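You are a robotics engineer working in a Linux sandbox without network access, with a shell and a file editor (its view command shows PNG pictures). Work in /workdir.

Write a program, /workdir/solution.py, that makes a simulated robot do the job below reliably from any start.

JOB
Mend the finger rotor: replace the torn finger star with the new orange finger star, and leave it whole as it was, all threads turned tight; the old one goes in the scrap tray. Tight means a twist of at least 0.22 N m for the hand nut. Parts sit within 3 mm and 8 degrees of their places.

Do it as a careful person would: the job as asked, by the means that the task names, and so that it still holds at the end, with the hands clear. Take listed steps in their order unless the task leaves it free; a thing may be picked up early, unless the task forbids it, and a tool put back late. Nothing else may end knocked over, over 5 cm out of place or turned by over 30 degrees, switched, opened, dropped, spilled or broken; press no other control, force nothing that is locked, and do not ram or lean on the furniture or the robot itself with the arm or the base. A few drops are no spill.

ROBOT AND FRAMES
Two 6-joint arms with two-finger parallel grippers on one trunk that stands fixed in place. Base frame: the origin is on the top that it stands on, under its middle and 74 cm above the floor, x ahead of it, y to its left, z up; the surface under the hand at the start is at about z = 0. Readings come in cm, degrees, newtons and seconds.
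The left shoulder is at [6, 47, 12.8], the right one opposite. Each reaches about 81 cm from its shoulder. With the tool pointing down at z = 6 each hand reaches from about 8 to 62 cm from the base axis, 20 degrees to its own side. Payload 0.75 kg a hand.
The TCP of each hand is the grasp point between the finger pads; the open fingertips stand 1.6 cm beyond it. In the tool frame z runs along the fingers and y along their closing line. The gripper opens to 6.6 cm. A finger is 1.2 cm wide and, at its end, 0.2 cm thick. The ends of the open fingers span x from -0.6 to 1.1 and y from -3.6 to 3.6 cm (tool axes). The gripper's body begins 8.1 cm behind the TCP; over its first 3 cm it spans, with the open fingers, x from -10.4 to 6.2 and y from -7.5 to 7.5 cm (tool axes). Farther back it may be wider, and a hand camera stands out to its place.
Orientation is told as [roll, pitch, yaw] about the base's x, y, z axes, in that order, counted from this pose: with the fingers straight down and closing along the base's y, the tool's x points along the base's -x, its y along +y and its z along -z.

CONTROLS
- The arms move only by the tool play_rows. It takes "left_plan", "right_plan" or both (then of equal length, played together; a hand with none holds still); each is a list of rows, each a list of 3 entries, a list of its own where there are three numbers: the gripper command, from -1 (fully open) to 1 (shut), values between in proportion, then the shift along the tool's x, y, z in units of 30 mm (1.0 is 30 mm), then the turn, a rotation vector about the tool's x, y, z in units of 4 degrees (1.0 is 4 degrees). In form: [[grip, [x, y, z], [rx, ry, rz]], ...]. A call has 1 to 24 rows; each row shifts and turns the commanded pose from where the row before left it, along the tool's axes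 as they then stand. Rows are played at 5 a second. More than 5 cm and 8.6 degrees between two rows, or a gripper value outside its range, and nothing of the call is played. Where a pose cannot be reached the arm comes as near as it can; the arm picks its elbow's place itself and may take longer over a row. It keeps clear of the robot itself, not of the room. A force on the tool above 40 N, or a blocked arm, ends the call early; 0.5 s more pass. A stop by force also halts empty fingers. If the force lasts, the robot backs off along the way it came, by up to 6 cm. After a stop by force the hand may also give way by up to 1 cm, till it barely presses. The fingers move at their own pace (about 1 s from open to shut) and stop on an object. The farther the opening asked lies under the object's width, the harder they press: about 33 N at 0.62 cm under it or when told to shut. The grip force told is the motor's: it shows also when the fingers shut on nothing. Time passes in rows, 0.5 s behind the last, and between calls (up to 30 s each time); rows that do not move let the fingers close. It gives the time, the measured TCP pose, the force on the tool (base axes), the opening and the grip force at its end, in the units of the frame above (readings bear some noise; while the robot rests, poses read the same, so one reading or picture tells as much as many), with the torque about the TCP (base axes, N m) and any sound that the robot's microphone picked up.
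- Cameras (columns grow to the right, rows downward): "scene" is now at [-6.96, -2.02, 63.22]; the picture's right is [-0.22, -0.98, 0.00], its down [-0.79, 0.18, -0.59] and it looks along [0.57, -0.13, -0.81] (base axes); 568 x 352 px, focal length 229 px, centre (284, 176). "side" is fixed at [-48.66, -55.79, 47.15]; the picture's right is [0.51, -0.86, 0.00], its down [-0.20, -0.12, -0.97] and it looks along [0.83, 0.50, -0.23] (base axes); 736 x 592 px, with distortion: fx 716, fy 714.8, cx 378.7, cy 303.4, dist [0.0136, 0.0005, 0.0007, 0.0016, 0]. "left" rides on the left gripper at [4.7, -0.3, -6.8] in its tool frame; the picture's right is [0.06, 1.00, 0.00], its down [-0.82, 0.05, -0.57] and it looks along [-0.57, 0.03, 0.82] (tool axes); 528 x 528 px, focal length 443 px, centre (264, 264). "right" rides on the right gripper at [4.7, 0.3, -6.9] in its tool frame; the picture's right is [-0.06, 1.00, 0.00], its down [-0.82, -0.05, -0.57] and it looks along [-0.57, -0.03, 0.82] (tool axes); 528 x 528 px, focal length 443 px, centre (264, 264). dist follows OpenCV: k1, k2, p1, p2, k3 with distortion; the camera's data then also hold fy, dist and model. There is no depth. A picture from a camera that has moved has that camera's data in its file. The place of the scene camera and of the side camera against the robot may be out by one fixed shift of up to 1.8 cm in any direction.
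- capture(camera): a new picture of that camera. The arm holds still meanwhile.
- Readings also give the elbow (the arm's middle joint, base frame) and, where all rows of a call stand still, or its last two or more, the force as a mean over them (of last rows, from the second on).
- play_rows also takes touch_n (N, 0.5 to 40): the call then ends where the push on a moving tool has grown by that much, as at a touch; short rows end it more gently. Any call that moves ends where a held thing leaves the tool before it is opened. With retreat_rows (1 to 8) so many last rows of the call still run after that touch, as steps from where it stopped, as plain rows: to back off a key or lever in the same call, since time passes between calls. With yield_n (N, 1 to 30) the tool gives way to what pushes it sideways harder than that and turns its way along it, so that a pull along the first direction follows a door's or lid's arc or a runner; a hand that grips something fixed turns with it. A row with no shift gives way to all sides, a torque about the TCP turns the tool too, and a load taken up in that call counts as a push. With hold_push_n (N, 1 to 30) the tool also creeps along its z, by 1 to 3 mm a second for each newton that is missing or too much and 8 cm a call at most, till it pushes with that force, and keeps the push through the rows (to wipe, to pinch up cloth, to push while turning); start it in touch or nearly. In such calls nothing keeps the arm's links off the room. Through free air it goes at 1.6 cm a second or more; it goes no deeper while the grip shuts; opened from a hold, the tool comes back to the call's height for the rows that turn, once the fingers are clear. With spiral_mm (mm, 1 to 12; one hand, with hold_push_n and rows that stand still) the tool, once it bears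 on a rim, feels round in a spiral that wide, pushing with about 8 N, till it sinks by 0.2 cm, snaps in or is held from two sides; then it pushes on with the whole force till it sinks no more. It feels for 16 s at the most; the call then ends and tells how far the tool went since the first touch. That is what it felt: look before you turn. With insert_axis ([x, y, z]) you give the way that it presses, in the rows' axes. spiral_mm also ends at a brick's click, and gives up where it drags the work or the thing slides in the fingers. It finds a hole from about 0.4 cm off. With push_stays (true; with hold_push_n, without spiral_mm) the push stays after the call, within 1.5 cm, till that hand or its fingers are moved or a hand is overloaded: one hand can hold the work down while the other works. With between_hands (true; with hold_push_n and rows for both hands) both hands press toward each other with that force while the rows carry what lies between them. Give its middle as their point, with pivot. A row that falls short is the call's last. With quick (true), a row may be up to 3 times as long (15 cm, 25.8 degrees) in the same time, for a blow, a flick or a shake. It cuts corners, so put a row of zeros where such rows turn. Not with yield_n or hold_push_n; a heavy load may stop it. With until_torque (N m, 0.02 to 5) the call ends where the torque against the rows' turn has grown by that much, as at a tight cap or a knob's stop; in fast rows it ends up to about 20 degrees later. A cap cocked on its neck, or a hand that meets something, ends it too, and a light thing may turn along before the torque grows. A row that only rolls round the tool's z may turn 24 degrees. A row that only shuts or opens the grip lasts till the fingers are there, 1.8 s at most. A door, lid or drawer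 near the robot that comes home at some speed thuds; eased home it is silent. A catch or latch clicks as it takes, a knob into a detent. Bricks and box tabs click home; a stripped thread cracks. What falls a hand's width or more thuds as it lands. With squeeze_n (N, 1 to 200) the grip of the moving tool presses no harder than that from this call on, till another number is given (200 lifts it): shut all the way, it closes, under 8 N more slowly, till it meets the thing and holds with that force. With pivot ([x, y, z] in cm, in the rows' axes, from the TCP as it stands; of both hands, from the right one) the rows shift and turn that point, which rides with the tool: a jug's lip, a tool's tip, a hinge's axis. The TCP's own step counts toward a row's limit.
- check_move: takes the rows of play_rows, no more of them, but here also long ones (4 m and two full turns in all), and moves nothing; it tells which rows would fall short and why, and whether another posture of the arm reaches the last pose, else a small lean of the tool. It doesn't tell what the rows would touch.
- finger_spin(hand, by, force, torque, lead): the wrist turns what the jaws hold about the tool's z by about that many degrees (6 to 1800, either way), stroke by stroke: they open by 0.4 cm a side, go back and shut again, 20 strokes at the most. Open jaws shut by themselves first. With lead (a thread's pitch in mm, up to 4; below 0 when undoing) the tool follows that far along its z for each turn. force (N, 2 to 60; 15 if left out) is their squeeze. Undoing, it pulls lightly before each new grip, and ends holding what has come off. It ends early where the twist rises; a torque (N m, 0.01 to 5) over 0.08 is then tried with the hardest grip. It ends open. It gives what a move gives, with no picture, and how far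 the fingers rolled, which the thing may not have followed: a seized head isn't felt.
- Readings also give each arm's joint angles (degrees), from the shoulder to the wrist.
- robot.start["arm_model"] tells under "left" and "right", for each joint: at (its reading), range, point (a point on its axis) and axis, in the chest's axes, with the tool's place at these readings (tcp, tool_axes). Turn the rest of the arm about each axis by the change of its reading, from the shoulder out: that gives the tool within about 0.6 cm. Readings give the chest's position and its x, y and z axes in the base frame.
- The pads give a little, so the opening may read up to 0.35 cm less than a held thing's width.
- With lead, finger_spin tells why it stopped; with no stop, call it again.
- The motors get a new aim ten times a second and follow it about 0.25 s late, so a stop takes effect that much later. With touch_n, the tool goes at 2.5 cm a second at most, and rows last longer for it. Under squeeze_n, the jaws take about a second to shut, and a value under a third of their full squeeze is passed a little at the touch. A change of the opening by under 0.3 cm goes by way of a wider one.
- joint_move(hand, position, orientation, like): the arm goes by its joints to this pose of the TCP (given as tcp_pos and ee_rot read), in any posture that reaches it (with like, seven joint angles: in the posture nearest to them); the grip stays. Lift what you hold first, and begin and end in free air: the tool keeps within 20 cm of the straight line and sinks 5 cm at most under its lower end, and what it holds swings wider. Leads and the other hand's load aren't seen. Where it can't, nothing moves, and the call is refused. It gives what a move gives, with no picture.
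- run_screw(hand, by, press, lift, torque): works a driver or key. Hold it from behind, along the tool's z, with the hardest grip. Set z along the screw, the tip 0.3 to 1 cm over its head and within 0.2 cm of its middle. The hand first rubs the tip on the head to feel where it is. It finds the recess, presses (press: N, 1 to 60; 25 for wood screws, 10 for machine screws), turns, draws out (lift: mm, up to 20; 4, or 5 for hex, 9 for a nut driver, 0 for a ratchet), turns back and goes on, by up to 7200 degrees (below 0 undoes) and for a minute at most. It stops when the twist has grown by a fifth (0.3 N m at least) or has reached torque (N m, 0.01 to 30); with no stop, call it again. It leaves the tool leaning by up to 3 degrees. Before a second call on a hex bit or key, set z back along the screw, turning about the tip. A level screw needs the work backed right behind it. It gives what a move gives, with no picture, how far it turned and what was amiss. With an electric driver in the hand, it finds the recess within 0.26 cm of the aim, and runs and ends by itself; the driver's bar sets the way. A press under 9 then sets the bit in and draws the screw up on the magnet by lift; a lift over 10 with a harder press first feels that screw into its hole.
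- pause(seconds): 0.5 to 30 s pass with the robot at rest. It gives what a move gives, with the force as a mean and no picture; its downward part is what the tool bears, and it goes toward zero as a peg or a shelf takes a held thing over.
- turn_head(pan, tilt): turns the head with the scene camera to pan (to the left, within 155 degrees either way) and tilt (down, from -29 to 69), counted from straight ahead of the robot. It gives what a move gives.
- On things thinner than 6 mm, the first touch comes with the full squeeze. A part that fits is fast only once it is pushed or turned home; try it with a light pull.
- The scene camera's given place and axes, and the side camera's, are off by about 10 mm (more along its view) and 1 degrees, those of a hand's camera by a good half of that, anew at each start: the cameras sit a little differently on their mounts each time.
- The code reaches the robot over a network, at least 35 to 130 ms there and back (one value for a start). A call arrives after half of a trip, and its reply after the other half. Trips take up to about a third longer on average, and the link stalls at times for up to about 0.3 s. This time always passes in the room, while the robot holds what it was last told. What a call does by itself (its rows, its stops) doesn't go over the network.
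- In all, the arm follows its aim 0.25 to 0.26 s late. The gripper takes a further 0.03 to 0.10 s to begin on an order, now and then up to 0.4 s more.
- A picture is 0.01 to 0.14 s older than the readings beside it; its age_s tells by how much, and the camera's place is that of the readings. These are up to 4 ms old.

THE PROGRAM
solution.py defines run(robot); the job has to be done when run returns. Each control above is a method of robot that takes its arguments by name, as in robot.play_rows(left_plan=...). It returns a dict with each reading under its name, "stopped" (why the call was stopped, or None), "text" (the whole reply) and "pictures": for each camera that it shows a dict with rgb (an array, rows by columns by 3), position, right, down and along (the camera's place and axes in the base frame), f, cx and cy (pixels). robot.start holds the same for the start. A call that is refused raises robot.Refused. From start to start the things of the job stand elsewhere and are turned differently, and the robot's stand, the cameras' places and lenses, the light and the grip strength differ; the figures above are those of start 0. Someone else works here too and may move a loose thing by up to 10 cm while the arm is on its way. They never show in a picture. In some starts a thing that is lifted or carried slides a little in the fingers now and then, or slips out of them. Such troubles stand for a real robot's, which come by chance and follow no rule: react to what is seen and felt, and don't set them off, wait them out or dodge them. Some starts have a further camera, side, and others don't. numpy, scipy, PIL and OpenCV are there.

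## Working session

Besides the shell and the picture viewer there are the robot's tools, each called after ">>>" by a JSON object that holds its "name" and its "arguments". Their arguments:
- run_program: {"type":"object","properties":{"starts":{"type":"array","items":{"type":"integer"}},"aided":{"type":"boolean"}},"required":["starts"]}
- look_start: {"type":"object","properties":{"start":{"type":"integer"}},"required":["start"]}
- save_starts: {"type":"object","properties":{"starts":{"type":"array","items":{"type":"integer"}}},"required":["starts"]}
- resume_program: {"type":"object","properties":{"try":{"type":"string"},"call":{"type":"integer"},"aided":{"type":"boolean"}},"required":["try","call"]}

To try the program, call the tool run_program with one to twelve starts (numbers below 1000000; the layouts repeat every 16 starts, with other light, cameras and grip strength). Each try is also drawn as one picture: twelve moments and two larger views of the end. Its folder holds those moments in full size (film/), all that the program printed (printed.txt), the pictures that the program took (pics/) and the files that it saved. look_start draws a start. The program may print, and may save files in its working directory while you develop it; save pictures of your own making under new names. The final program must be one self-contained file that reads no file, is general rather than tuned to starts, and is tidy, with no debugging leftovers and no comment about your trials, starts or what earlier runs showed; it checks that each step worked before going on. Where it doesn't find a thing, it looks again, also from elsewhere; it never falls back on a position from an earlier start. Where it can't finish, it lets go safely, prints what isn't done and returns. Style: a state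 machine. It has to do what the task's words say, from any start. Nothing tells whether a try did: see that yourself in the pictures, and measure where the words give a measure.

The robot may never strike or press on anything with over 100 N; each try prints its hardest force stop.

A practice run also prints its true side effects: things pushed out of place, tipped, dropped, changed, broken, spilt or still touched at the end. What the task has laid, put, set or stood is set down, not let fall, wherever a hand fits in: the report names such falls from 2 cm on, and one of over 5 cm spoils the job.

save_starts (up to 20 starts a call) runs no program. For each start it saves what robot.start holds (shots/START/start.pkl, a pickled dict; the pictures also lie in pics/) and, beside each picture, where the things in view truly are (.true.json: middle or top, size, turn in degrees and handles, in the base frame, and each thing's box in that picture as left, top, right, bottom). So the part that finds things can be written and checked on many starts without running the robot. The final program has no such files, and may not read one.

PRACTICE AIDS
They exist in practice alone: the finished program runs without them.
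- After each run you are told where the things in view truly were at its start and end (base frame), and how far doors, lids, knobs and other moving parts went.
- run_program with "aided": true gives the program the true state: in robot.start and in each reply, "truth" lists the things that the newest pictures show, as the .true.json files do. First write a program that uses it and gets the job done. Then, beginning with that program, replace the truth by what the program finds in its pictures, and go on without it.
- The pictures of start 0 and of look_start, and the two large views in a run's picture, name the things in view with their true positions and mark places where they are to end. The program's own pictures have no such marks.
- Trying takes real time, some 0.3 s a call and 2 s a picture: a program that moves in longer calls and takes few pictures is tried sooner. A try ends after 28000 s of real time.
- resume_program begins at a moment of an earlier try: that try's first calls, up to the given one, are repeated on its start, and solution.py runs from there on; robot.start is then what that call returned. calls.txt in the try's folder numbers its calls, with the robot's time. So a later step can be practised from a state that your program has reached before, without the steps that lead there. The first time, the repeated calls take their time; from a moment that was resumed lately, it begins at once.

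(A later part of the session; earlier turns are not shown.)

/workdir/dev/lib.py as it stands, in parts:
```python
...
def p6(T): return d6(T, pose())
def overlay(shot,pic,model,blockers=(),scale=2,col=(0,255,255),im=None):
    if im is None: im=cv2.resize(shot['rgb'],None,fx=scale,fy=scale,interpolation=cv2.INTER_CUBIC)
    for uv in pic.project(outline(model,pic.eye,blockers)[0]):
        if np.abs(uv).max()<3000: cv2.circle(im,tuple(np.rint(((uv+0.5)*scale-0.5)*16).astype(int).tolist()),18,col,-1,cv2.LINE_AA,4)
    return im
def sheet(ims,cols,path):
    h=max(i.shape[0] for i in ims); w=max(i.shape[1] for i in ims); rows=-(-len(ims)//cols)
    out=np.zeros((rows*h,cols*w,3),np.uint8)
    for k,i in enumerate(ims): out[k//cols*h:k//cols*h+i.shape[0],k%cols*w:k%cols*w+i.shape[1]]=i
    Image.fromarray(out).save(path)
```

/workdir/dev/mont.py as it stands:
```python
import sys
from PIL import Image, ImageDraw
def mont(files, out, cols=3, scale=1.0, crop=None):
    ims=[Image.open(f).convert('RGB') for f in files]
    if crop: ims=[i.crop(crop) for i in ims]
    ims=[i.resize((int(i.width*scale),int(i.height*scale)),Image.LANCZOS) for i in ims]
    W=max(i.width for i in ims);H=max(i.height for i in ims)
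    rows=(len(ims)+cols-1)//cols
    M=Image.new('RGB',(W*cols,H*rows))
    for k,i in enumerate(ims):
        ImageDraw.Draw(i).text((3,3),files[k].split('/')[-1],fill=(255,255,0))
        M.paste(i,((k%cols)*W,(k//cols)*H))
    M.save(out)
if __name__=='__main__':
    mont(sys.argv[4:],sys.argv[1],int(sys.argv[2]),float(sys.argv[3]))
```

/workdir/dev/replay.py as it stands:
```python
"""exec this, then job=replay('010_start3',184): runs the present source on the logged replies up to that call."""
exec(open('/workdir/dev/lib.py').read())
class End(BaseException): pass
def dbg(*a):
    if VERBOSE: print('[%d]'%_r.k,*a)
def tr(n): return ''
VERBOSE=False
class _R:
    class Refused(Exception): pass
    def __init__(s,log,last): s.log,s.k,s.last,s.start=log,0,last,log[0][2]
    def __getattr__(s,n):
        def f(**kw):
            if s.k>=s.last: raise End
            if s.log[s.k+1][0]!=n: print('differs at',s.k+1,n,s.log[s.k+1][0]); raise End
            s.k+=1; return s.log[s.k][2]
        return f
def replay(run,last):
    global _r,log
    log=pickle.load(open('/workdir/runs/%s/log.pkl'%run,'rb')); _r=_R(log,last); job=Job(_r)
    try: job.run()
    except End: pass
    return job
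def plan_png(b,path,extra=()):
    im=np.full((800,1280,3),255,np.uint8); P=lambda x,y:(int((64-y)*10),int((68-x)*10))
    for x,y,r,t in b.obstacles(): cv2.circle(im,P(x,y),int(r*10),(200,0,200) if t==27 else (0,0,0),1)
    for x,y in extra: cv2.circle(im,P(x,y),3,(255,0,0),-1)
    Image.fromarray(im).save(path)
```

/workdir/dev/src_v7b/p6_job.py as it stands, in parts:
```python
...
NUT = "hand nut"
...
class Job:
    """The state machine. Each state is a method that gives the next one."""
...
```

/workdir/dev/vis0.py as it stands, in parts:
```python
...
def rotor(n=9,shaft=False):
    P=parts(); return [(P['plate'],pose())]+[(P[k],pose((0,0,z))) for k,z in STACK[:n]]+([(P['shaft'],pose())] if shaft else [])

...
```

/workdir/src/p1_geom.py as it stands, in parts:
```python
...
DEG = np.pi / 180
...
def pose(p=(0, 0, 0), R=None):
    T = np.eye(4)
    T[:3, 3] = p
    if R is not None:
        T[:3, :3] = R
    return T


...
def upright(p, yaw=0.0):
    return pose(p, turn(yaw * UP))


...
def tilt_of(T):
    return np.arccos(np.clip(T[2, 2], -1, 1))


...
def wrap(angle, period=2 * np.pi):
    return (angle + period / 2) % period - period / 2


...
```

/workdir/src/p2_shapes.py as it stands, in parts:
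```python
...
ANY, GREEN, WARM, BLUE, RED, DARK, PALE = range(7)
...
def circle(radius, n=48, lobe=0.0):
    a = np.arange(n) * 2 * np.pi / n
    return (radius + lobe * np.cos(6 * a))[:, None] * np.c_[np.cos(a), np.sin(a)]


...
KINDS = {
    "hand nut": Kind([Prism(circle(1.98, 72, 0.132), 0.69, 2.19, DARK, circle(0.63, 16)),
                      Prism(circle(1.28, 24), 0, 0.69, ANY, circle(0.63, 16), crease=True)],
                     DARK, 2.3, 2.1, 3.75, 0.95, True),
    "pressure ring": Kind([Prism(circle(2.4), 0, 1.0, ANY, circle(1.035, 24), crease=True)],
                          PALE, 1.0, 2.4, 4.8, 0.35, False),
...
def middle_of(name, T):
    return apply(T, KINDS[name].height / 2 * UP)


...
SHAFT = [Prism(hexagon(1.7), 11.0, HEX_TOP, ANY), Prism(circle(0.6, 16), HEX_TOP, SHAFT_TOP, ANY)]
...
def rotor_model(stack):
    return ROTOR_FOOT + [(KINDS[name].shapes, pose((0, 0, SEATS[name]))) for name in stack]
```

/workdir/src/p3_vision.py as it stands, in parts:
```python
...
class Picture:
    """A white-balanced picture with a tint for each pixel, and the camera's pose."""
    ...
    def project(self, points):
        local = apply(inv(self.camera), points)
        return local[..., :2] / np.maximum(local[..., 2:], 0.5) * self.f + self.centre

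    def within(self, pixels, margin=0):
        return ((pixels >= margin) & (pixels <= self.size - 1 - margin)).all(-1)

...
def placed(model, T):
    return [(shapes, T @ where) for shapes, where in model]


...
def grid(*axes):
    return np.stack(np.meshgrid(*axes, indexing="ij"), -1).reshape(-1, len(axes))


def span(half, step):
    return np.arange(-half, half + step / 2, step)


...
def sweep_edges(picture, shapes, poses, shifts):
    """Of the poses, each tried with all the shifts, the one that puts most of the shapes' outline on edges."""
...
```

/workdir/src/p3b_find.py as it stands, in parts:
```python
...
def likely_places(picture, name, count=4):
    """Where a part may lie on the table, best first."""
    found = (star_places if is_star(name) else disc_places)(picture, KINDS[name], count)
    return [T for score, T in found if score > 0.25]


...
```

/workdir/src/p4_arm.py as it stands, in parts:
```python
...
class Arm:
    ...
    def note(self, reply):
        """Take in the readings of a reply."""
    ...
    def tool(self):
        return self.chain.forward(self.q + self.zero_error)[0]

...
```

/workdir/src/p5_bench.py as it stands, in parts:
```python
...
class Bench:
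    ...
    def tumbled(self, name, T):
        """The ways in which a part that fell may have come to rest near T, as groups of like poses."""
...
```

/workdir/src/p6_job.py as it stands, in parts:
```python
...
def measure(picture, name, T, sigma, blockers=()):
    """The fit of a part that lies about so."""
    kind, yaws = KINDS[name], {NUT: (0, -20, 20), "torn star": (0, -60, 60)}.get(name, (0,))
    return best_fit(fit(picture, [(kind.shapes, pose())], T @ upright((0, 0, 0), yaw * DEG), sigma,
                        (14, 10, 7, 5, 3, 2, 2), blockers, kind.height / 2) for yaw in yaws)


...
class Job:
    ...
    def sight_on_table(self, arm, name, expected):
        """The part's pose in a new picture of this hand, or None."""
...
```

```bash
cd /workdir && ls runs/026_start1/pics | grep png | tail -8; grep -n '^\[\(99\|100\|101\|102\|103\|104\|105\)\]' runs/026_start1/notes.txt | cut -c1-200; cat dev/t38.py; cat dev/harness.py | head -80
```

```text
036_scene.png
041_left.png
108_left.png
120_scene.png
122_scene.png
124_left.png
126_left.png
130_right.png
107:[99]    .  l 11  t 181.4 [19.32, 20.45, 13.86] [-1.3, -2.0, -59.9] F [-3.1, 7.4, -2.0] T [0.25, 0.06, 0.0] w 5.75 0.1  
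108:[100] on table hand nut ['0:0.31/31', '0:0.31/31'] [([23.3, 14.7, 2.0], 125.0, 90)]
109:[101]    .  l 4  t 186.2 [23.92, 26.81, 14.38] [-1.4, -2.6, -44.9] F [5.5, -5.8, -0.6] T [-0.2, -0.18, 0.03] w 5.75 0.2  
110:[102] on table hand nut [] [([23.3, 14.7, 2.0], 125.0, 90)]
111:[103]    .  l 15  t 192.3 [30.93, 46.97, 27.84] [-1.2, -1.8, 3.1] F [-5.4, -1.6, -7.1] T [0.01, -0.22, -0.01] w 5.75 0.0  
112:[104]    .  r 18  t 196.7 [-1.49, -57.27, 25.33] [-2.0, 2.9, -11.6] F [-1.9, -6.1, 3.6] T [-0.17, 0.09, 0.01] w 6.59 0.1  
113:[105] on table hand nut ['0:0.33/36', '0:0.34/37', '179:0.31/38', '90:0.42/51'] [([23.3, 14.7, 2.0], 125.0, 90)]
114:[105] TROUBLE the right hand has no free way to [ 30. -47.  28.]
115:[105] STATE recover hand nut right
116:[105] TROUBLE the right arm cannot reach [ -0.6 -56.9  25.2]
117:[105] STATE recover hand nut right
118:[105] TROUBLE the right arm cannot reach [ -0.6 -56.9  25.2]
119:[105] STATE recover hand nut right
120:[105] TROUBLE the right arm cannot reach [ -0.6 -56.9  25.2]
121:[105] STATE recover hand nut right
122:[105] TROUBLE the right arm cannot reach [ -0.6 -56.9  25.2]
123:[105] STATE recover hand nut right
124:[105] TROUBLE the right arm cannot reach [ -0.6 -56.9  25.2]
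125:[105] STATE recover hand nut right
126:[105] TROUBLE the right arm cannot reach [ -0.6 -56.9  25.2]
127:[105] STATE recover hand nut right
128:[105] TROUBLE the right arm cannot reach [ -0.6 -56.9  25.2]
129:[105] STATE recover hand nut right
130:[105] TROUBLE the right arm cannot reach [ -0.6 -56.9  25.2]
131:[105] STATE recover hand nut right
132:[105] TROUBLE the right arm cannot reach [ -0.6 -56.9  25.2]
133:[105] STATE recover hand nut right
134:[105] TROUBLE the right arm cannot reach [ -0.6 -56.9  25.2]
135:[105] STATE recover hand nut right
136:[105] TROUBLE the right arm cannot reach [ -0.6 -56.9  25.2]
137:[105] STATE recover hand nut right
138:[105] TROUBLE the right arm cannot reach [ -0.6 -56.9  25.2]
139:[105] STATE recover hand nut right
140:[105] TROUBLE the right arm cannot reach [ -0.6 -56.9  25.2]
141:[105] STATE stand_aside hand nut right
142:[105] TROUBLE the right hand has no free way to [ 30. -47.  28.]
143:[105] real 281 s, cpu 23 s
"""sight_on_table for a lost part on logged hand pictures: run, name, call up to which to replay, calls"""
exec(open('/workdir/dev/replay.py').read())
def sight(job,k,name,expected=None,lost=True):
    global VERBOSE
    side=log[k][1]['camera']; arm=job.left if side=='left' else job.right
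    arm.note(next(log[j][2] for j in range(k,0,-1) if side+'_ee_rot' in log[j][2] and log[j][0]=='play_rows'))
    shot=log[k][2]['pictures'][side]; pic=Picture(shot,arm.tool@arm.mount); arm.look=lambda: pic
    if expected is None:
        y=yaw_of(arm.tool); expected=upright(arm.tool[:3,3]*(1,1,0)+(7 if arm.tool[2,3]<20 else 14)*heading(y)*(arm.tool[2,3]>12),0)
    old=dict(job.bench.loose); job.bench.loose[name]=None; _r.k=k; t=time.time()
    T=job.sight_on_table(arm,name,expected); job.bench.loose=old
    return T,shot,pic,time.time()-t
if __name__=='__main__' and len(sys.argv)>3:
    run,name,upto=sys.argv[1:4]; job=replay(run,int(upto)); print('replayed to',_r.k,job.bench.stack); VERBOSE=True; ims=[]
    if len(sys.argv[4].split(','))>1: job.bench.stack=sys.argv.pop(4).split(',')
    for k in map(int,sys.argv[4:]):
        T,shot,pic,dt=sight(job,k,name)
        n={'new star': 'orange finger star', 'green star': 'green finger star', 'torn star': 'torn finger star'}.get(name, name)
        print('      truth',[(t['centre'],t['tilt']) for t in log[k][2].get('truth',[]) if t['name']==n and t['centre'][2]<4],'%.1f s'%dt)
        ims.append(overlay(shot,pic,[(KINDS[name].shapes,T)],scale=1) if T is not None else shot['rgb'])
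    sheet(ims,3,'dev/v38.png')


# ======================================================= development harness
import pickle, time, traceback, os
np.set_printoptions(precision=2, suppress=True, linewidth=200)
_log = []
_notes = open("notes.txt", "w")
_replay = pickle.load(open('/workdir/runs/%s/log.pkl' % REPLAY[0], 'rb'))[:REPLAY[1] + 1] if 'REPLAY' in globals() else []
def dbg(*a):
    print('[%d]' % (len(_log) - 1), *a, file=_notes, flush=True)
def d6(A, B):
    return difference(A, B) * [1, 1, 1, 1 / DEG, 1 / DEG, 1 / DEG]
def p6(T):
    return d6(T, pose())
class _Log:
    def __init__(s, robot):
        s.robot, s.start, s.Refused = robot, _replay[0][2] if _replay else robot.start, robot.Refused
        _log.append(('start', {}, s.start))
    def __getattr__(s, n):
        def f(**kw):
            if len(_log) < len(_replay):
                assert _replay[len(_log)][0] == n, ('replay differs', len(_log), n)
                _log.append(_replay[len(_log)]); return _log[-1][2]
            r = getattr(s.robot, n)(**kw); _log.append((n, kw, r))
            side = kw.get('hand') or ('left' if 'left_plan' in kw else 'right' if 'right_plan' in kw else None)
            if side and n != 'check_move':
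                extra = [l for l in r['text'].split('\n') if not l.startswith(('time', 'left_', 'right_', 'chest', 'head', 'left joints', 'right joints'))]
                dbg('   .', '' if n == 'play_rows' else n, side[0], len(kw.get(side + '_plan', [])), {k: v for k, v in kw.items() if not k.endswith('_plan') and k != 'hand'} or '', 't', r['time'], r[side + '_tcp_pos'], r[side + '_ee_rot'],
                    'F', r[side + '_ft_force'], 'T', r[side + '_ft_torque'], 'w', r[side + '_width'], r[side + '_grasp_force'], 'STOP ' + str(r['stopped']) if r['stopped'] else '', [e for e in extra if not e.startswith('stopped')] or '')
            return r
        return f
_run = run
def run(robot):
    t = time.time()
    try:
        _run(_Log(robot))
    except Exception:
        dbg(traceback.format_exc()); print(traceback.format_exc()[-600:])
    dbg('real %.0f s, cpu %.0f s' % (time.time() - t, time.process_time()))
    pickle.dump(_log, open('log.pkl', 'wb'))
def tr(name):
    n = {'new star': 'orange finger star', 'green star': 'green finger star', 'torn star': 'torn finger star'}.get(name, name)
    return [(t['centre'], t['yaw'], t['tilt']) for t in _log[-1][2].get('truth', []) if t['name'] == n and not (abs(t['centre'][0] - 23.5) < .2 and t['centre'][2] < 10.5 and t['centre'][2] > 4)]
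```

```bash
cd /workdir && python3 dev/mont.py dev/m1.png 3 1 runs/026_start1/pics/122_scene.png runs/026_start1/pics/124_left.png runs/026_start1/pics/126_left.png
```

```text
(no output)
```

View /workdir/dev/m1.png

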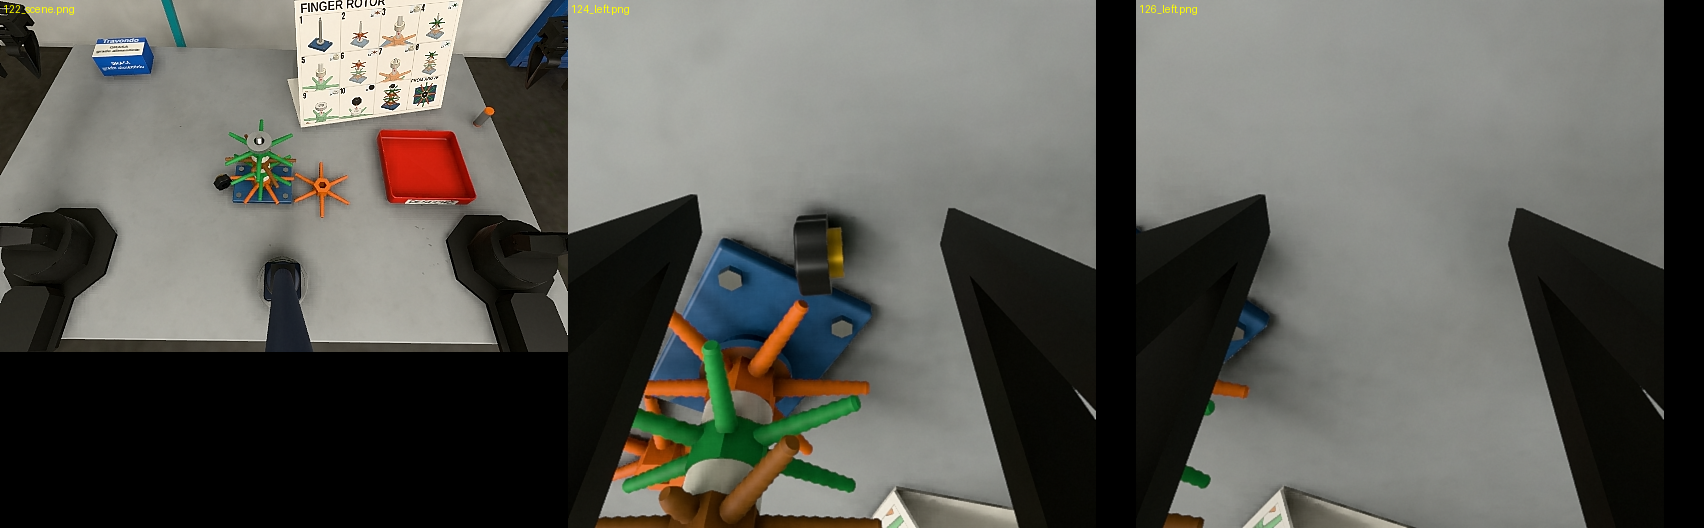

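```bash
cd /workdir && cat dev/replay.py; sed -n 1,200p src/p2_shapes.py
```

```text
"""exec this, then job=replay('010_start3',184): runs the present source on the logged replies up to that call."""
exec(open('/workdir/dev/lib.py').read())
class End(BaseException): pass
def dbg(*a):
    if VERBOSE: print('[%d]'%_r.k,*a)
def tr(n): return ''
VERBOSE=False
class _R:
    class Refused(Exception): pass
    def __init__(s,log,last): s.log,s.k,s.last,s.start=log,0,last,log[0][2]
    def __getattr__(s,n):
        def f(**kw):
            if s.k>=s.last: raise End
            if s.log[s.k+1][0]!=n: print('differs at',s.k+1,n,s.log[s.k+1][0]); raise End
            s.k+=1; return s.log[s.k][2]
        return f
def replay(run,last):
    global _r,log
    log=pickle.load(open('/workdir/runs/%s/log.pkl'%run,'rb')); _r=_R(log,last); job=Job(_r)
    try: job.run()
    except End: pass
    return job
def plan_png(b,path,extra=()):
    im=np.full((800,1280,3),255,np.uint8); P=lambda x,y:(int((64-y)*10),int((68-x)*10))
    for x,y,r,t in b.obstacles(): cv2.circle(im,P(x,y),int(r*10),(200,0,200) if t==27 else (0,0,0),1)
    for x,y in extra: cv2.circle(im,P(x,y),3,(255,0,0),-1)
    Image.fromarray(im).save(path)


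# ------------------------------------------------------------------ shapes
# A shape tells its outline as seen from an eye (points, their tangents, the way
# out of the body, the tint inside) and which points it hides from that eye.

ANY, GREEN, WARM, BLUE, RED, DARK, PALE = range(7)


def hexagon(across_flats):
    return circle(across_flats / np.sqrt(3), 6)


def circle(radius, n=48, lobe=0.0):
    a = np.arange(n) * 2 * np.pi / n
    return (radius + lobe * np.cos(6 * a))[:, None] * np.c_[np.cos(a), np.sin(a)]


def rectangle(a, b):
    return np.array([[a, b], [-a, b], [-a, -b], [a, -b]]) / 2


def behind_solid(normals, offsets, eye, points):
    """Whether the sight lines to the points pass through a convex solid."""
    along = (points - eye) @ normals.T
    along[np.abs(along) < 1e-9] = 1e-9
    t = (offsets - normals @ eye) / along
    enter = np.where(along < 0, t, 0).max(1).clip(min=0)
    return enter < np.where(along > 0, t, 1).min(1).clip(max=1)


class Outline:
    """Collects outline samples."""

    def __init__(self):
        self.rows = []

    def add(self, points, tangent, out, tint):
        self.rows.append((points, np.broadcast_to(tangent, points.shape),
                          np.broadcast_to(out, points.shape), np.full(len(points), tint)))

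    def arrays(self):
        return [np.concatenate(column) for column in zip(*self.rows)]


class Rod:
    """One tapered finger of a star, or the stub of one."""
    ROOT, STUB, TIP, HEIGHT = 1.8, 3.4, 7.5, 0.625

    def __init__(self, angle, tint, is_whole):
        self.way, self.tint, self.is_whole = heading(angle), tint, is_whole
        self.length = self.TIP if is_whole else self.STUB

    def spine(self, r):
        return self.HEIGHT * UP + np.multiply.outer(r, self.way)

    def radius(self, r):
        return np.interp(r, [self.ROOT, self.TIP], [0.532, 0.364])

    def edges(self, eye):
        found = Outline()
        r = np.arange(self.ROOT + 0.6, self.length - 0.3, 0.31)
        end = self.spine(self.length)
        side = unit(np.cross(self.way, end - eye))
        for s in (side, -side):
            found.add(self.spine(r) + np.outer(self.radius(r), s), self.way, s, self.tint)
        if self.is_whole:
            sight = unit(end - eye)
            out = unit(self.way - (self.way @ sight) * sight)
            across = np.cross(self.way, side)
            across *= np.sign(across @ out)
            tip = max(end + 0.285 * across, end - 0.2 * self.way + 0.364 * across, key=lambda p: p @ out)
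            found.add(np.tile(tip, (3, 1)), side, out, self.tint)
        return found.arrays()

    def hides(self, eye, points):
        sight, origin = unit(points - eye), eye - self.HEIGHT * UP
        b = sight @ self.way
        r = (origin @ self.way - b * (sight @ origin)) / np.maximum(1 - b * b, 1e-6)
        r = r.clip(self.ROOT, self.length - 0.2)
        nearest = self.spine(r) - eye
        t = (nearest * sight).sum(1)
        gap = np.linalg.norm(nearest - t[:, None] * sight, axis=1)
        return (gap < self.radius(r) + 0.1) & (t < np.linalg.norm(points - eye, axis=1) - 0.1)


class Prism:
    """A polygon drawn out along z; one of many corners counts as round."""

    def __init__(self, corners, low, high, tint, bore=None, crease=False, centre=(0, 0)):
        self.corners, self.low, self.high = corners + centre, low, high
        self.tint, self.bore, self.crease = tint, bore, crease
        hull = corners if len(corners) <= 8 else circle(np.linalg.norm(corners, axis=1).mean(), 16)
        normals = self.normals(hull)
        self.planes = np.vstack([self.lifted(normals, 0), UP, -UP])
        self.offsets = np.r_[(normals * (hull + centre)).sum(1), high, -low] - 0.02

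    @staticmethod
    def normals(corners):
        side = np.roll(corners, -1, 0) - corners
        return unit(np.c_[side[:, 1], -side[:, 0]])

    @staticmethod
    def lifted(flat, z):
        return np.c_[flat, np.full(len(flat), z)]

    @classmethod
    def rim(cls, corners):
        """Samples round a polygon, with their outward normals."""
        normals = cls.normals(corners)
        if len(corners) > 8:
            return corners, unit(normals + np.roll(normals, 1, 0))
        side = np.roll(corners, -1, 0) - corners
        counts = np.clip(np.linalg.norm(side, axis=1) / 0.3, 2, 20).astype(int)
        k = np.repeat(np.arange(len(corners)), counts)
        u = np.concatenate([np.linspace(0.15, 0.85, n) for n in counts])
        return corners[k] + u[:, None] * side[k], normals[k]

    def edges(self, eye):
        found = Outline()

        def add_rim(p, n, z, rise, tint):
            found.add(self.lifted(p, z), np.cross(UP, self.lifted(n, 0)), self.lifted(n, rise), tint)

        p, n = self.rim(self.corners)
        front = ((eye[:2] - p) * n).sum(1) > 0
        for z, rise in ((self.high, 1), (self.low, -1)):
            face_seen = (eye[2] - z) * rise > 0
            add_rim(p[front != face_seen], n[front != face_seen], z, rise, self.tint)
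            if face_seen and self.crease:
                add_rim(p[front], n[front], z, 0, ANY)
            if face_seen and self.bore is not None:
                add_rim(*self.rim(self.bore), z, 0, ANY)
        facing = ((eye[:2] - self.corners) * self.normals(self.corners)).sum(1) > 0
        heights = np.linspace(self.low + 0.2, self.high - 0.2, max(2, int((self.high - self.low) / 0.4)))
        for corner in self.corners[facing != np.roll(facing, 1)]:
            found.add(np.c_[np.tile(corner, (len(heights), 1)), heights], UP,
                      np.r_[corner - self.corners.mean(0), 0], self.tint)
        return found.arrays()

    def hides(self, eye, points):
        return behind_solid(self.planes, self.offsets, eye, points)


class Jaw:
    """One wedge-shaped finger of a gripper, in the tool frame."""
    TIP, FAR, NEAR, THICK = 1.6, -0.2, 0.794, 0.174
    FAR_SLOPE, NEAR_SLOPE, INNER_SLOPE, OUTER_SLOPE = 0.361, 0.197, 0.1, 0.448

    def __init__(self, side, opening):
        self.side, self.half = side, opening / 2 - 0.005

    def edges(self, eye):
        s, found = self.side, Outline()
        far = np.array([self.FAR, s * self.half, self.TIP])
        outer = np.array([self.NEAR, s * (self.half + self.THICK), self.TIP])
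        for start, run, out, n in (
                (far, np.array([self.NEAR - self.FAR, 0, 0]), [0, -s, 1.0], 12),
                (far, 5 * np.array([-self.FAR_SLOPE, s * self.INNER_SLOPE, -1]), [-1.0, -s, 0], 25),
                (outer, 2.5 * np.array([self.NEAR_SLOPE, s * self.OUTER_SLOPE, -1]), [1.0, s, 0], 25)):
            found.add(start + np.outer(np.linspace(0.1, 0.9, n), run), unit(run), out, DARK)
        return found.arrays()

    def hides(self, eye, points):
        s = self.side
        normals = np.array([[0, 0, 1], [-1, 0, self.FAR_SLOPE], [1, 0, self.NEAR_SLOPE],
                            [0, -s, -self.INNER_SLOPE], [0, s, self.OUTER_SLOPE]])
        offsets = normals[:, 2] * self.TIP + [0, -self.FAR, self.NEAR, -self.half, self.half + self.THICK]
        return behind_solid(normals, offsets + 0.08, eye, points)


def jaws(opening):
    return [Jaw(-1, opening), Jaw(1, opening)]


def star(tint, first_deg, torn_off=()):
    fingers = [Rod((first_deg + 60 * k) * DEG, tint, k not in torn_off) for k in range(6)]
    return [Prism(hexagon(3.6), 0, 2.4, tint, hexagon(1.79))] + fingers


# height, radius: its size; width: between the jaws; pinch: height of the fingertips on it;
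# hexed: whether it has six sides to be gripped by
Kind = namedtuple("Kind", "shapes tint height radius width pinch hexed")
KINDS = {
    "hand nut": Kind([Prism(circle(1.98, 72, 0.132), 0.69, 2.19, DARK, circle(0.63, 16)),
                      Prism(circle(1.28, 24), 0, 0.69, ANY, circle(0.63, 16), crease=True)],
                     DARK, 2.3, 2.1, 3.75, 0.95, True),
    "pressure ring": Kind([Prism(circle(2.4), 0, 1.0, ANY, circle(1.035, 24), crease=True)],
                          PALE, 1.0, 2.4, 4.8, 0.35, False),
    "green star": Kind(star(GREEN, 0), GREEN, 2.4, 7.5, 3.6, 1.3, True),
    "spacer": Kind([Prism(circle(1.91), 0, 1.6, PALE, circle(1.03, 24))], PALE, 1.6, 1.9, 3.8, 0.6, False),
    "torn star": Kind(star(WARM, 30, torn_off=(2, 5)), WARM, 2.4, 7.5, 3.6, 1.4, True),
    "new star": Kind(star(WARM, 30), WARM, 2.4, 7.5, 3.6, 1.4, True),
}
UPRIGHT, ON_EDGE, UPSIDE_DOWN = range(3)


def stance_of(T):
    """How a part lies, in quarter turns from upright."""
    return round(tilt_of(T) / (90 * DEG))
```

```bash
cd /workdir && cat src/p3_vision.py
```

```text
# ------------------------------------------------------------------ vision
# An item is a list of shapes with a pose; a model is a list of items.

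Fit = namedtuple("Fit", "pose quality count covariance")


class Picture:
    """A white-balanced picture with a tint for each pixel, and the camera's pose."""

    def __init__(self, shot, camera):
        self.f, self.centre = shot["f"], np.array([shot["cx"], shot["cy"]]) - 0.5
        self.camera = camera
        rgb = shot["rgb"].astype(np.float32)
        some = rgb[::4, ::4].reshape(-1, 3)
        top = some.max(1)
        grey = some[(top > 50) & (top < 245) & (top - some.min(1) < 0.25 * top)]
        white = np.median(grey, 0) if len(grey) > 100 else np.float32(140)
        self.rgb = cv2.GaussianBlur(rgb / white, (0, 0), 0.7)
        self.hue, saturation, value = cv2.split(cv2.cvtColor(self.rgb, cv2.COLOR_RGB2HSV))
        chroma = saturation * value
        vivid = (saturation > 0.4) & (chroma >= 0.22)
        self.tint = np.zeros(value.shape, np.uint8)
        self.tint[(saturation < 0.3) & (value >= 0.5)] = PALE
        self.tint[(value < 0.5) & (chroma < 0.22)] = DARK
        for tint, low, high in ((RED, -1, 11), (WARM, 11, 42), (GREEN, 95, 165), (BLUE, 190, 240), (RED, 345, 361)):
            self.tint[vivid & (self.hue >= low) & (self.hue < high)] = tint
        self.size = np.array(value.shape[::-1])

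    @staticmethod
    def told_pose(shot):
        axes = np.array([shot["right"], shot["down"], shot["along"]]).T
        return pose(shot["position"], Rotation.from_matrix(axes).as_matrix())

    def taken_from(self, camera):
        """The same picture, with the camera's pose told in another frame."""
        picture = copy.copy(self)
        picture.camera = camera
        return picture

    @property
    def eye(self):
        return self.camera[:3, 3]

    def project(self, points):
        local = apply(inv(self.camera), points)
        return local[..., :2] / np.maximum(local[..., 2:], 0.5) * self.f + self.centre

    def within(self, pixels, margin=0):
        return ((pixels >= margin) & (pixels <= self.size - 1 - margin)).all(-1)

    def lookup(self, image, pixels):
        """An image's values at the pixels, zero outside."""
        at = np.rint(pixels).clip(0, self.size - 1).astype(int)
        return image[at[..., 1], at[..., 0]] * self.within(pixels)

    def mask(self, tint, blur):
        return cv2.GaussianBlur((self.tint == tint).astype(np.float32), (0, 0), blur)

    def directions(self, points, tangents, outs):
        """Pixels of outline samples, with their unit tangents and outward normals."""
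        pixels = self.project(points)
        tangent = unit(self.project(points + 0.01 * tangents) - pixels)
        normal = np.c_[tangent[:, 1], -tangent[:, 0]]
        normal *= np.sign(((self.project(points + 0.01 * outs) - pixels) * normal).sum(1))[:, None]
        return pixels, tangent, normal

    def nearest_edges(self, pixels, tangent, normal, tints, reach):
        """For each sample the offset of the likeliest edge along its normal, and a weight."""
        steps = np.arange(-reach - 3, reach + 4.0)
        grid = (pixels[:, None] + steps[:, None] * normal[:, None]).astype(np.float32)
        aside = tangent[:, None].astype(np.float32)
        profile = sum(cv2.remap(self.rgb, grid + k * aside, None, cv2.INTER_LINEAR,
                                borderMode=cv2.BORDER_REPLICATE) for k in (-1, 0, 1)) / 3
        seen = cv2.remap(self.tint, grid, None, cv2.INTER_NEAREST, borderMode=cv2.BORDER_REPLICATE)
        slope = np.linalg.norm(profile[:, 2:] - profile[:, :-2], axis=2)
        before, here, after = slope[:, 1:-3], slope[:, 2:-2], slope[:, 3:-1]
        wanted = tints[:, None]
        suits = np.where(wanted == ANY, 0.6, (seen[:, :-6] == wanted) * np.where(seen[:, 6:] == wanted, 0.25, 1))
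        score = ((here >= before) & (here >= after) & (here > 0.04)) * suits * np.minimum(here, 0.35)
        score *= np.exp(-0.5 * (steps[3:-3] / reach) ** 2)
        best = np.arange(len(pixels)), score.argmax(1)
        a, b, c = before[best], here[best], after[best]
        offset = steps[best[1] + 3] + (0.5 * (a - c) / np.minimum(a - 2 * b + c, -1e-6)).clip(-1, 1)
        return offset, np.clip(score[best] / 0.2, 0, 1)


def placed(model, T):
    return [(shapes, T @ where) for shapes, where in model]


def hidden(model, eye, points):
    covered = np.zeros(len(points), bool)
    for shapes, T in model:
        local_eye, local = apply(inv(T), eye), apply(inv(T), points)
        for shape in shapes:
            covered |= shape.hides(local_eye, local)
    return covered


def outline(model, eye, blockers=()):
    """The outline samples of a model that neither it nor the blockers hide."""
    singles = [([shape], T) for shapes, T in model for shape in shapes]
    found, owners = Outline(), []
    for k, ((shape,), T) in enumerate(singles):
        points, tangents, outs, tints = shape.edges(apply(inv(T), eye))
        found.rows.append((apply(T, points), tangents @ T[:3, :3].T, outs @ T[:3, :3].T, tints))
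        owners += [k] * len(points)
    columns, owners = found.arrays(), np.array(owners)
    covered = hidden(blockers, eye, columns[0])
    for k, single in enumerate(singles):
        covered |= hidden([single], eye, columns[0]) & (owners != k)
    return [column[~covered] for column in columns]


def fit(picture, model, T, sigma, reaches=(8, 5, 3, 2, 2), blockers=(), height=0.0):
    """Refine the model's pose T on the picture's edges.

    sigma says how far the pose may be off, about the point so high on the model's axis.
    The quality is the share of the visible outline that lies on edges.
    """
    pivot, prior, x = apply(T, height * UP), np.diag(1 / np.square(sigma)), np.zeros(6)
    for reach in reaches:
        points, tangents, outs, tints = outline(placed(model, twist(x, pivot) @ T), picture.eye, blockers)
        pixels, tangent, normal = picture.directions(points, tangents, outs)
        local = apply(inv(picture.camera), points)
        keep = picture.within(pixels, 4) & (local[:, 2] > 2)
        if keep.sum() < 10:
            return Fit(T, 0.0, 0, np.linalg.inv(prior))
        points, local, normal = points[keep], local[keep], normal[keep]
        offset, weight = picture.nearest_edges(pixels[keep], tangent[keep], normal, tints[keep], reach)
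        pull = np.c_[normal, -(normal * local[:, :2]).sum(1) / local[:, 2]] * picture.f / local[:, 2:]
        pull = pull @ picture.camera[:3, :3].T
        J, step = np.c_[pull, np.cross(points - pivot - x[:3], pull)], np.zeros(6)
        for scale in (reach, reach / 2, max(0.6, reach / 4), max(0.6, reach / 4)):
            w = weight / (1 + ((offset - J @ step) / scale) ** 2) ** 2 / 1.5 ** 2
            information = J.T @ (J * w[:, None]) + prior
            step = np.linalg.solve(information, J.T @ (w * offset) - prior @ x)
        x = np.r_[x[:3] + step[:3], Rotation.from_matrix(turn(step[3:]) @ turn(x[3:])).as_rotvec()]
    good = (weight > 0.1) & (np.abs(offset - J @ step) < 1.2)
    return Fit(twist(x, pivot) @ T, good.mean(), int(good.sum()), np.linalg.inv(information))


def best_fit(fits):
    return max(fits, key=lambda found: found.quality)


def grid(*axes):
    return np.stack(np.meshgrid(*axes, indexing="ij"), -1).reshape(-1, len(axes))


def span(half, step):
    return np.arange(-half, half + step / 2, step)


def colour_probes(model):
    """Points in the coloured bodies of a model, with their tints."""
    points, tints = [], []
    for shapes, T in model:
        for shape in shapes:
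            if isinstance(shape, Rod):
                inside = shape.spine(np.linspace(2.5, shape.length - 0.2, 7))
            elif shape.tint == BLUE:
                inside = shape.lifted(0.93 * shape.rim(shape.corners)[0][::2], shape.high)
            else:
                continue
            points.append(apply(T, inside))
            tints += [shape.tint] * len(inside)
    return np.vstack(points), np.array(tints)


def sweep(picture, model, T, shifts, yaws, blur):
    """The shift and turn of the model that puts most of it on its colours, with that share."""
    points, tints = colour_probes(model)
    masks = {tint: picture.mask(tint, blur) for tint in set(tints)}
    best = (-1.0, T)
    for yaw in yaws:
        turned = T @ upright((0, 0, 0), yaw)
        pixels = picture.project(apply(turned, points) + shifts[:, None])
        score = sum(picture.lookup(mask, pixels[:, tints == tint]).sum(1) for tint, mask in masks.items())
        if score.max() / len(points) > best[0]:
            best = (score.max() / len(points), shifted(turned, shifts[score.argmax()]))
    return best


def sweep_edges(picture, shapes, poses, shifts):
    """Of the poses, each tried with all the shifts, the one that puts most of the shapes' outline on edges."""
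    down, across = np.gradient(cv2.GaussianBlur(picture.rgb.mean(2), (0, 0), 2))
    slope = across + 1j * down
    field, options = slope ** 2 / (np.abs(slope) ** 2 + 0.01 ** 2), []
    for T in poses:
        points, tangents, outs, _ = outline([(shapes, T)], picture.eye)
        normal = picture.directions(points, tangents, outs)[2] @ (1, -1j)
        score = (picture.lookup(field, picture.project(points + shifts[:, None])) * normal ** 2).real.mean(1)
        options.append((score.max(), shifted(T, shifts[score.argmax()])))
    return max(options, key=lambda option: option[0])[1]


def fit_mount(picture, opening):
    """The fit of the jaws in a hand's picture whose camera pose is given in the tool frame."""
    model = [(jaws(opening), pose())]
    points, tangents, outs, _ = outline(model, picture.eye)
    normal = picture.directions(points, tangents, outs)[2]
    shifts = grid(span(1.6, 0.1), span(1.6, 0.1), span(2.25, 0.25)) @ picture.camera[:3, :3].T
    pixels, dark = picture.project(points[::2] + shifts[:, None]), picture.mask(DARK, 3)
    inner, outer = pixels - 5 * normal[::2], pixels + 5 * normal[::2]
    score = ((picture.lookup(dark, inner) - picture.lookup(dark, outer)) * picture.within(outer)).sum(1)
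    return fit(picture, model, pose(shifts[score.argmax()]), spread(1, 1, 1, 1), (12, 8, 5, 3, 2, 2))
```

```bash
cd /workdir && cat dev/lib.py; cat > dev/t39.py <<'E'
exec(open('/workdir/dev/replay.py').read())
job=replay('026_start1',86)
k=100; name=NUT; arm=job.left; bench=job.bench
print(bench.stack, [ (j,log[j][0]) for j in range(97,103)])
arm.note(log[99][2]); shot=log[k][2]['pictures']['left']; pic=Picture(shot,arm.tool@arm.mount)
blockers = arm.jaws + placed(rotor_model(bench.stack) + [(SHAFT, pose())], bench.rotor)
exp=upright((22.2,14.8,0),0)
print([p6(T)[:2] for T in likely_places(pic,name,2)])
ims=[]
for g in bench.tumbled(name,exp):
    T=sweep_edges(pic,KINDS[name].shapes,g,grid(span(2.4, 0.2), span(2.4, 0.2), [0]))
    f=measure(pic,name,T,LYING if abs(wrap(tilt_of(T), 90 * DEG)) < 3 * DEG else LEANING,blockers)
    print(len(g),middle_of(name,T),T[:3,2],f.quality,f.count,middle_of(name,f.pose))
    ims.append(overlay(shot,pic,[(KINDS[name].shapes,T)],scale=1)[130:380,120:370])
sheet(ims,4,'dev/v38.png')
E
python3 dev/t39.py
```

```text
import glob,pickle,sys,time
from PIL import Image
for _f in sorted(glob.glob('/workdir/src/p*.py')): exec(compile(open(_f).read(),_f,'exec'))
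np.set_printoptions(precision=2, suppress=True, linewidth=200)
def d6(A, B): return difference(A, B) * [1, 1, 1, 1 / DEG, 1 / DEG, 1 / DEG]
def p6(T): return d6(T, pose())
def overlay(shot,pic,model,blockers=(),scale=2,col=(0,255,255),im=None):
    if im is None: im=cv2.resize(shot['rgb'],None,fx=scale,fy=scale,interpolation=cv2.INTER_CUBIC)
    for uv in pic.project(outline(model,pic.eye,blockers)[0]):
        if np.abs(uv).max()<3000: cv2.circle(im,tuple(np.rint(((uv+0.5)*scale-0.5)*16).astype(int).tolist()),18,col,-1,cv2.LINE_AA,4)
    return im
def sheet(ims,cols,path):
    h=max(i.shape[0] for i in ims); w=max(i.shape[1] for i in ims); rows=-(-len(ims)//cols)
    out=np.zeros((rows*h,cols*w,3),np.uint8)
    for k,i in enumerate(ims): out[k//cols*h:k//cols*h+i.shape[0],k%cols*w:k%cols*w+i.shape[1]]=i
    Image.fromarray(out).save(path)
['torn star', 'spacer', 'green star', 'pressure ring'] [(97, 'turn_head'), (98, 'capture'), (99, 'play_rows'), (100, 'capture'), (101, 'play_rows'), (102, 'capture')]
[array([22.4, 15.8]), array([29.4, 19. ])]
1 [22.8  15.2   1.15] [0. 0. 1.] 0.31 31 [22.91 15.1   1.15]
1 [22.4  14.8   1.15] [ 0. -0. -1.] 0.2517985611510791 35 [22.56 14.5   1.16]
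1 [22.79 15.2   1.37] [-0.01  0.17  0.98] 0.2978723404255319 28 [22.76 15.    1.75]
1 [22.58 15.39  1.56] [-0.02  0.34  0.94] 0.3 30 [22.84 15.2   1.57]
1 [22.79 15.2   1.37] [ 0.01 -0.17 -0.98] 0.2805755395683453 39 [22.94 15.    1.42]
1 [22.58 15.79  1.56] [ 0.02 -0.34 -0.94] 0.2753623188405797 38 [22.51 15.76  1.58]
30 [22.6 15.8  2.1] [-0.31  0.95  0.  ] 0.2777777777777778 30 [22.78 15.33  2.12]
```

View /workdir/dev/v38.png

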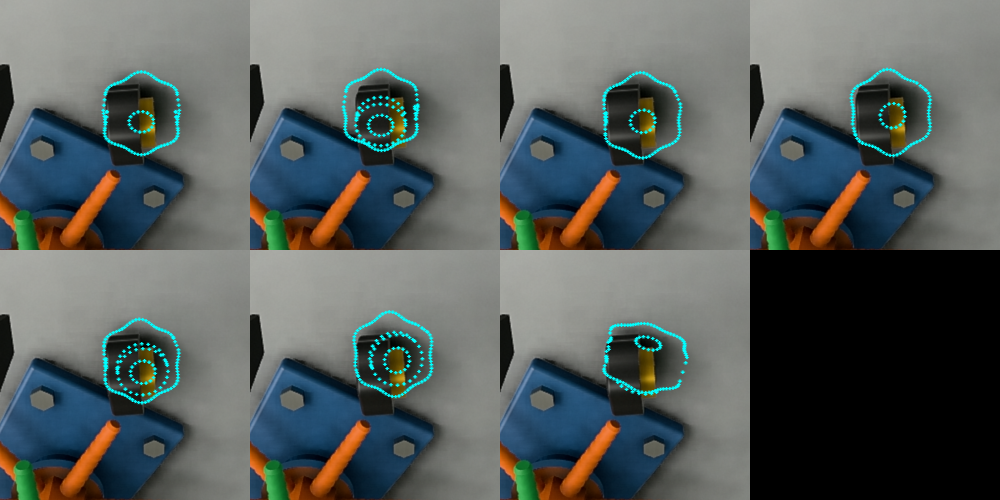

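```bash
cd /workdir && cat > dev/t40.py <<'E'
"""collect logged hand pictures of parts lying on the table, with truth -> dev/tumbled.pkl"""
exec(open('/workdir/dev/replay.py').read())
import os
N={'orange finger star':'new star','green finger star':'green star','torn finger star':'torn star','hand nut':'hand nut','pressure ring':'pressure ring','spacer':'spacer'}
cases=[]
for run in sorted(os.listdir('/workdir/runs')):
    if not run[:3] in ('022','023','024','025','026') or not os.path.exists('/workdir/runs/%s/log.pkl'%run): continue
    job=replay(run,23)
    try: job.bench.rotor[0]
    except Exception: print('no cal',run); continue
    if not job.left.zero_error.any(): print('no cal',run); continue
    n0=len(cases)
    for k,(n,kw,r) in enumerate(log):
        if n!='capture' or kw['camera']=='scene' or k<24 or 'truth' not in r: continue
        side=kw['camera']; arm=job.left if side=='left' else job.right
        arm.note(next(log[j][2] for j in range(k,0,-1) if side+'_ee_rot' in log[j][2] and log[j][0]=='play_rows'))
        shot=r['pictures'][side]; cam=arm.tool@arm.mount
        stack=[N[t['name']] for t in sorted(r['truth'],key=lambda t:t['centre'][2]) if t['name'] in N and 11<t['centre'][2]<20.5 and np.hypot(*(np.array(t['centre'][:2])-job.bench.rotor[:2,3]))<1]
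        for t in r['truth']:
            if t['name'] in N and t['centre'][2]<3.5 and t['tilt']>6 and arm.opening>5:
                pic=Picture(shot,cam); px=pic.project(np.array(t['centre']))
                if pic.within(px,10) and np.linalg.norm(pic.eye-t['centre'])<40:
                    cases.append(dict(run=run,k=k,name=N[t['name']],centre=t['centre'],tilt=t['tilt'],shot=shot,cam=cam,tool=arm.tool,opening=arm.opening,side=side,stack=stack,rotor=job.bench.rotor,start={k:v for k,v in log[0][2].items()} if len(cases)==0 else None))
    print(run,len(cases)-n0,{(c['name'],c['tilt']) for c in cases[n0:]},flush=True)
pickle.dump(cases,open('/workdir/dev/tumbled.pkl','wb'))
E
python3 dev/t40.py
```

```text
Traceback (most recent call last):
  File "/workdir/dev/t40.py", line 18, in <module>
    stack=[N[t['name']] for t in sorted(r['truth'],key=lambda t:t['centre'][2]) if t['name'] in N and 11<t['centre'][2]<20.5 and np.hypot(*(np.array(t['centre'][:2])-job.bench.rotor[:2,3]))<1]
                                 ~~~~~~^^^^^^^^^^^^^^^^^^^^^^^^^^^^^^^^^^^^^^^^
  File "/workdir/dev/t40.py", line 18, in <lambda>
    stack=[N[t['name']] for t in sorted(r['truth'],key=lambda t:t['centre'][2]) if t['name'] in N and 11<t['centre'][2]<20.5 and np.hypot(*(np.array(t['centre'][:2])-job.bench.rotor[:2,3]))<1]
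                                                                ~^^^^^^^^^^
KeyError: 'centre'
```

```bash
cd /workdir && sed -i "s/shot=r\['pictures'\]\[side\]; cam=arm.tool@arm.mount/shot=r['pictures'][side]; cam=arm.tool@arm.mount; r['truth']=[t for t in r['truth'] if t['name'] in N]/" dev/t40.py && python3 dev/t40.py
```

```text
022_start0 1 {('green star', 14)}
022_start1 0 set()
022_start2 3 {('green star', 180), ('torn star', 21)}
022_start4 0 set()
022_start5 1 {('hand nut', 90)}
022_start6 4 {('torn star', 12), ('green star', 168), ('hand nut', 180)}
022_start7 2 {('hand nut', 180)}
022_start8 1 {('torn star', 11)}
023_start0 0 set()
023_start104 0 set()
023_start2 0 set()
023_start5 74 {('hand nut', 163), ('green star', 9)}
023_start6 0 set()
023_start7 138 {('torn star', 11)}
024_start0 4 {('green star', 7)}
024_start2 3 {('torn star', 14)}
024_start4 5 {('green star', 7)}
024_start5 3 {('torn star', 158)}
024_start6 0 set()
024_start7 9 {('hand nut', 180)}
024_start8 3 {('torn star', 12)}
024_start9 0 set()
differs at 1 turn_head play_rows
no cal 025_start0
026_start0 14 {('hand nut', 90), ('hand nut', 180)}
026_start1 2 {('hand nut', 90)}
026_start2 1 {('hand nut', 180)}
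026_start4 145 {('hand nut', 180), ('pressure ring', 159)}
```

```bash
cd /workdir && cat > dev/t41.py <<'E'
"""sight_on_table on the collected tumbled cases"""
exec(open('/workdir/dev/replay.py').read())
import multiprocessing, collections
cases=pickle.load(open('/workdir/dev/tumbled.pkl','rb'))
start=cases[0]['start']
seen=collections.Counter(); keep=[]
for c in cases:
    key=(c['run'],c['name'],c['tilt'],tuple(np.round(c['tool'][:3,3]/1.5)))
    seen[key]+=1
    if seen[key]<2: keep.append(c)
class R: start=start
def one(c):
    job=Job(R); b=job.bench; b.rotor=c['rotor']; b.stack=c['stack']; name=c['name']
    class A:
        jaws=[(jaws(c['opening']),c['tool'])]
        def look(s): return Picture(c['shot'],c['cam'])
    rng=np.random.default_rng(c['k']); exp=upright((*(np.array(c['centre'][:2])+rng.normal(0,0.8,2)),0),rng.uniform(0,6))
    b.loose[name]=None; t=time.time(); T=job.sight_on_table(A(),name,exp); dt=time.time()-t
    if T is None: return '%s %d %s %d: none'%(c['run'],c['k'],name,c['tilt']),0,dt
    m=middle_of(name,T); tilt=tilt_of(T)/DEG; tt=c['tilt']
    if KINDS[name].tint==PALE: tilt,tt=min(tilt,180-tilt),min(tt,180-tt)
    ok=abs(tilt-tt)<6 and np.linalg.norm((m-c['centre'])[:2])<1.0
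    return '%s %d %s %d: tilt %.0f off %s'%(c['run'],c['k'],name,c['tilt'],tilt,m-c['centre']),1 if ok else -1,dt
if __name__=='__main__':
    res=multiprocessing.Pool(4).map(one,keep)
    for s,ok,dt in res:
        if ok!=1 or len(sys.argv)>1: print(['WRONG','--','ok'][ok+1],s)
    print(collections.Counter(r[1] for r in res),'mean time %.1f'%np.mean([r[2] for r in res]))
E
nproc; OMP_NUM_THREADS=1 python3 dev/t41.py
```

```text
2
WRONG 022_start8 153 torn star 11: tilt 0 off [ 8.06 -9.31 -0.61]
-- 023_start5 392 hand nut 163: none
-- 023_start5 417 hand nut 163: none
-- 023_start5 614 hand nut 163: none
-- 023_start7 754 torn star 11: none
-- 026_start0 115 hand nut 180: none
-- 026_start0 387 hand nut 90: none
-- 026_start1 102 hand nut 90: none
WRONG 026_start4 122 pressure ring 159: tilt 0 off [ 0.23  0.19 -0.79]
-- 026_start4 346 pressure ring 159: none
Counter({1: 73, 0: 8, -1: 2}) mean time 3.2
```

```bash
cd /workdir && cp -r src dev/src_v7c && python3 - <<'E'
import re
p='src/p3_vision.py'; s=open(p).read()
s=s.replace('''    down, across = np.gradient(cv2.GaussianBlur(picture.rgb.mean(2), (0, 0), 2))
''','''    sharp, soft = (cv2.GaussianBlur(picture.rgb.mean(2), (0, 0), blur) for blur in (2, 5))
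    down, across = np.gradient(sharp - soft)  # without soft shadows
''')
open(p,'w').write(s)
E
export OMP_NUM_THREADS=1; sed -i 's/Pool(4)/Pool(2)/' dev/t41.py; python3 dev/t41.py; python3 dev/t39.py
```

```text
WRONG 022_start8 153 torn star 11: tilt 0 off [ 8.06 -9.32 -0.62]
-- 023_start5 392 hand nut 163: none
-- 023_start5 394 hand nut 163: none
-- 023_start5 417 hand nut 163: none
-- 023_start5 614 hand nut 163: none
-- 023_start7 754 torn star 11: none
-- 026_start0 115 hand nut 180: none
-- 026_start0 387 hand nut 90: none
-- 026_start1 102 hand nut 90: none
WRONG 026_start4 122 pressure ring 159: tilt 0 off [ 0.23  0.19 -0.79]
-- 026_start4 346 pressure ring 159: none
Counter({1: 72, 0: 9, -1: 2}) mean time 1.6
['torn star', 'spacer', 'green star', 'pressure ring'] [(97, 'turn_head'), (98, 'capture'), (99, 'play_rows'), (100, 'capture'), (101, 'play_rows'), (102, 'capture')]
[array([22.4, 15.8]), array([29.4, 19. ])]
1 [21.8  14.6   1.15] [0. 0. 1.] 0.31 31 [22.46 14.6   1.16]
1 [21.8  15.2   1.15] [ 0. -0. -1.] 0.30597014925373134 41 [21.98 15.43  1.13]
1 [22.79 15.2   1.37] [-0.01  0.17  0.98] 0.2978723404255319 28 [22.76 15.    1.75]
1 [22.78 15.19  1.56] [-0.02  0.34  0.94] 0.34 34 [22.89 15.09  1.58]
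1 [22.59 15.6   1.37] [ 0.01 -0.17 -0.98] 0.31654676258992803 44 [22.9  15.04  1.45]
1 [22.18 14.79  1.56] [ 0.02 -0.34 -0.94] 0.2536231884057971 35 [22.41 14.55  1.59]
30 [22.4 14.8  2.1] [-0.81 -0.59  0.  ] 0.8362068965517241 97 [22.45 14.85  2.17]
```

```bash
cd /workdir && cat > dev/t42.py <<'E'
exec(open('/workdir/dev/lib.py').read())
cases=pickle.load(open('/workdir/dev/tumbled.pkl','rb'))
want=[('022_start8',153),('023_start5',392),('023_start5',394),('023_start5',417),('023_start5',614),('023_start7',754),('026_start0',115),('026_start0',387),('026_start1',102),('026_start4',122),('026_start4',346)]
ims=[]
for c in cases:
    if (c['run'],c['k']) in want:
        im=c['shot']['rgb'].copy(); px=Picture(c['shot'],c['cam']).project(np.array(c['centre'])); cv2.circle(im,tuple(int(v) for v in px),6,(255,0,255),2)
        cv2.putText(im,'%s %d %s'%(c['run'],c['k'],c['name']),(5,22),0,0.8,(255,255,0),2)
        ims.append(cv2.resize(im,(352,352),interpolation=cv2.INTER_AREA))
sheet(ims,4,'dev/v38.png')
E
python3 dev/t42.py
```

```text
(no output)
```

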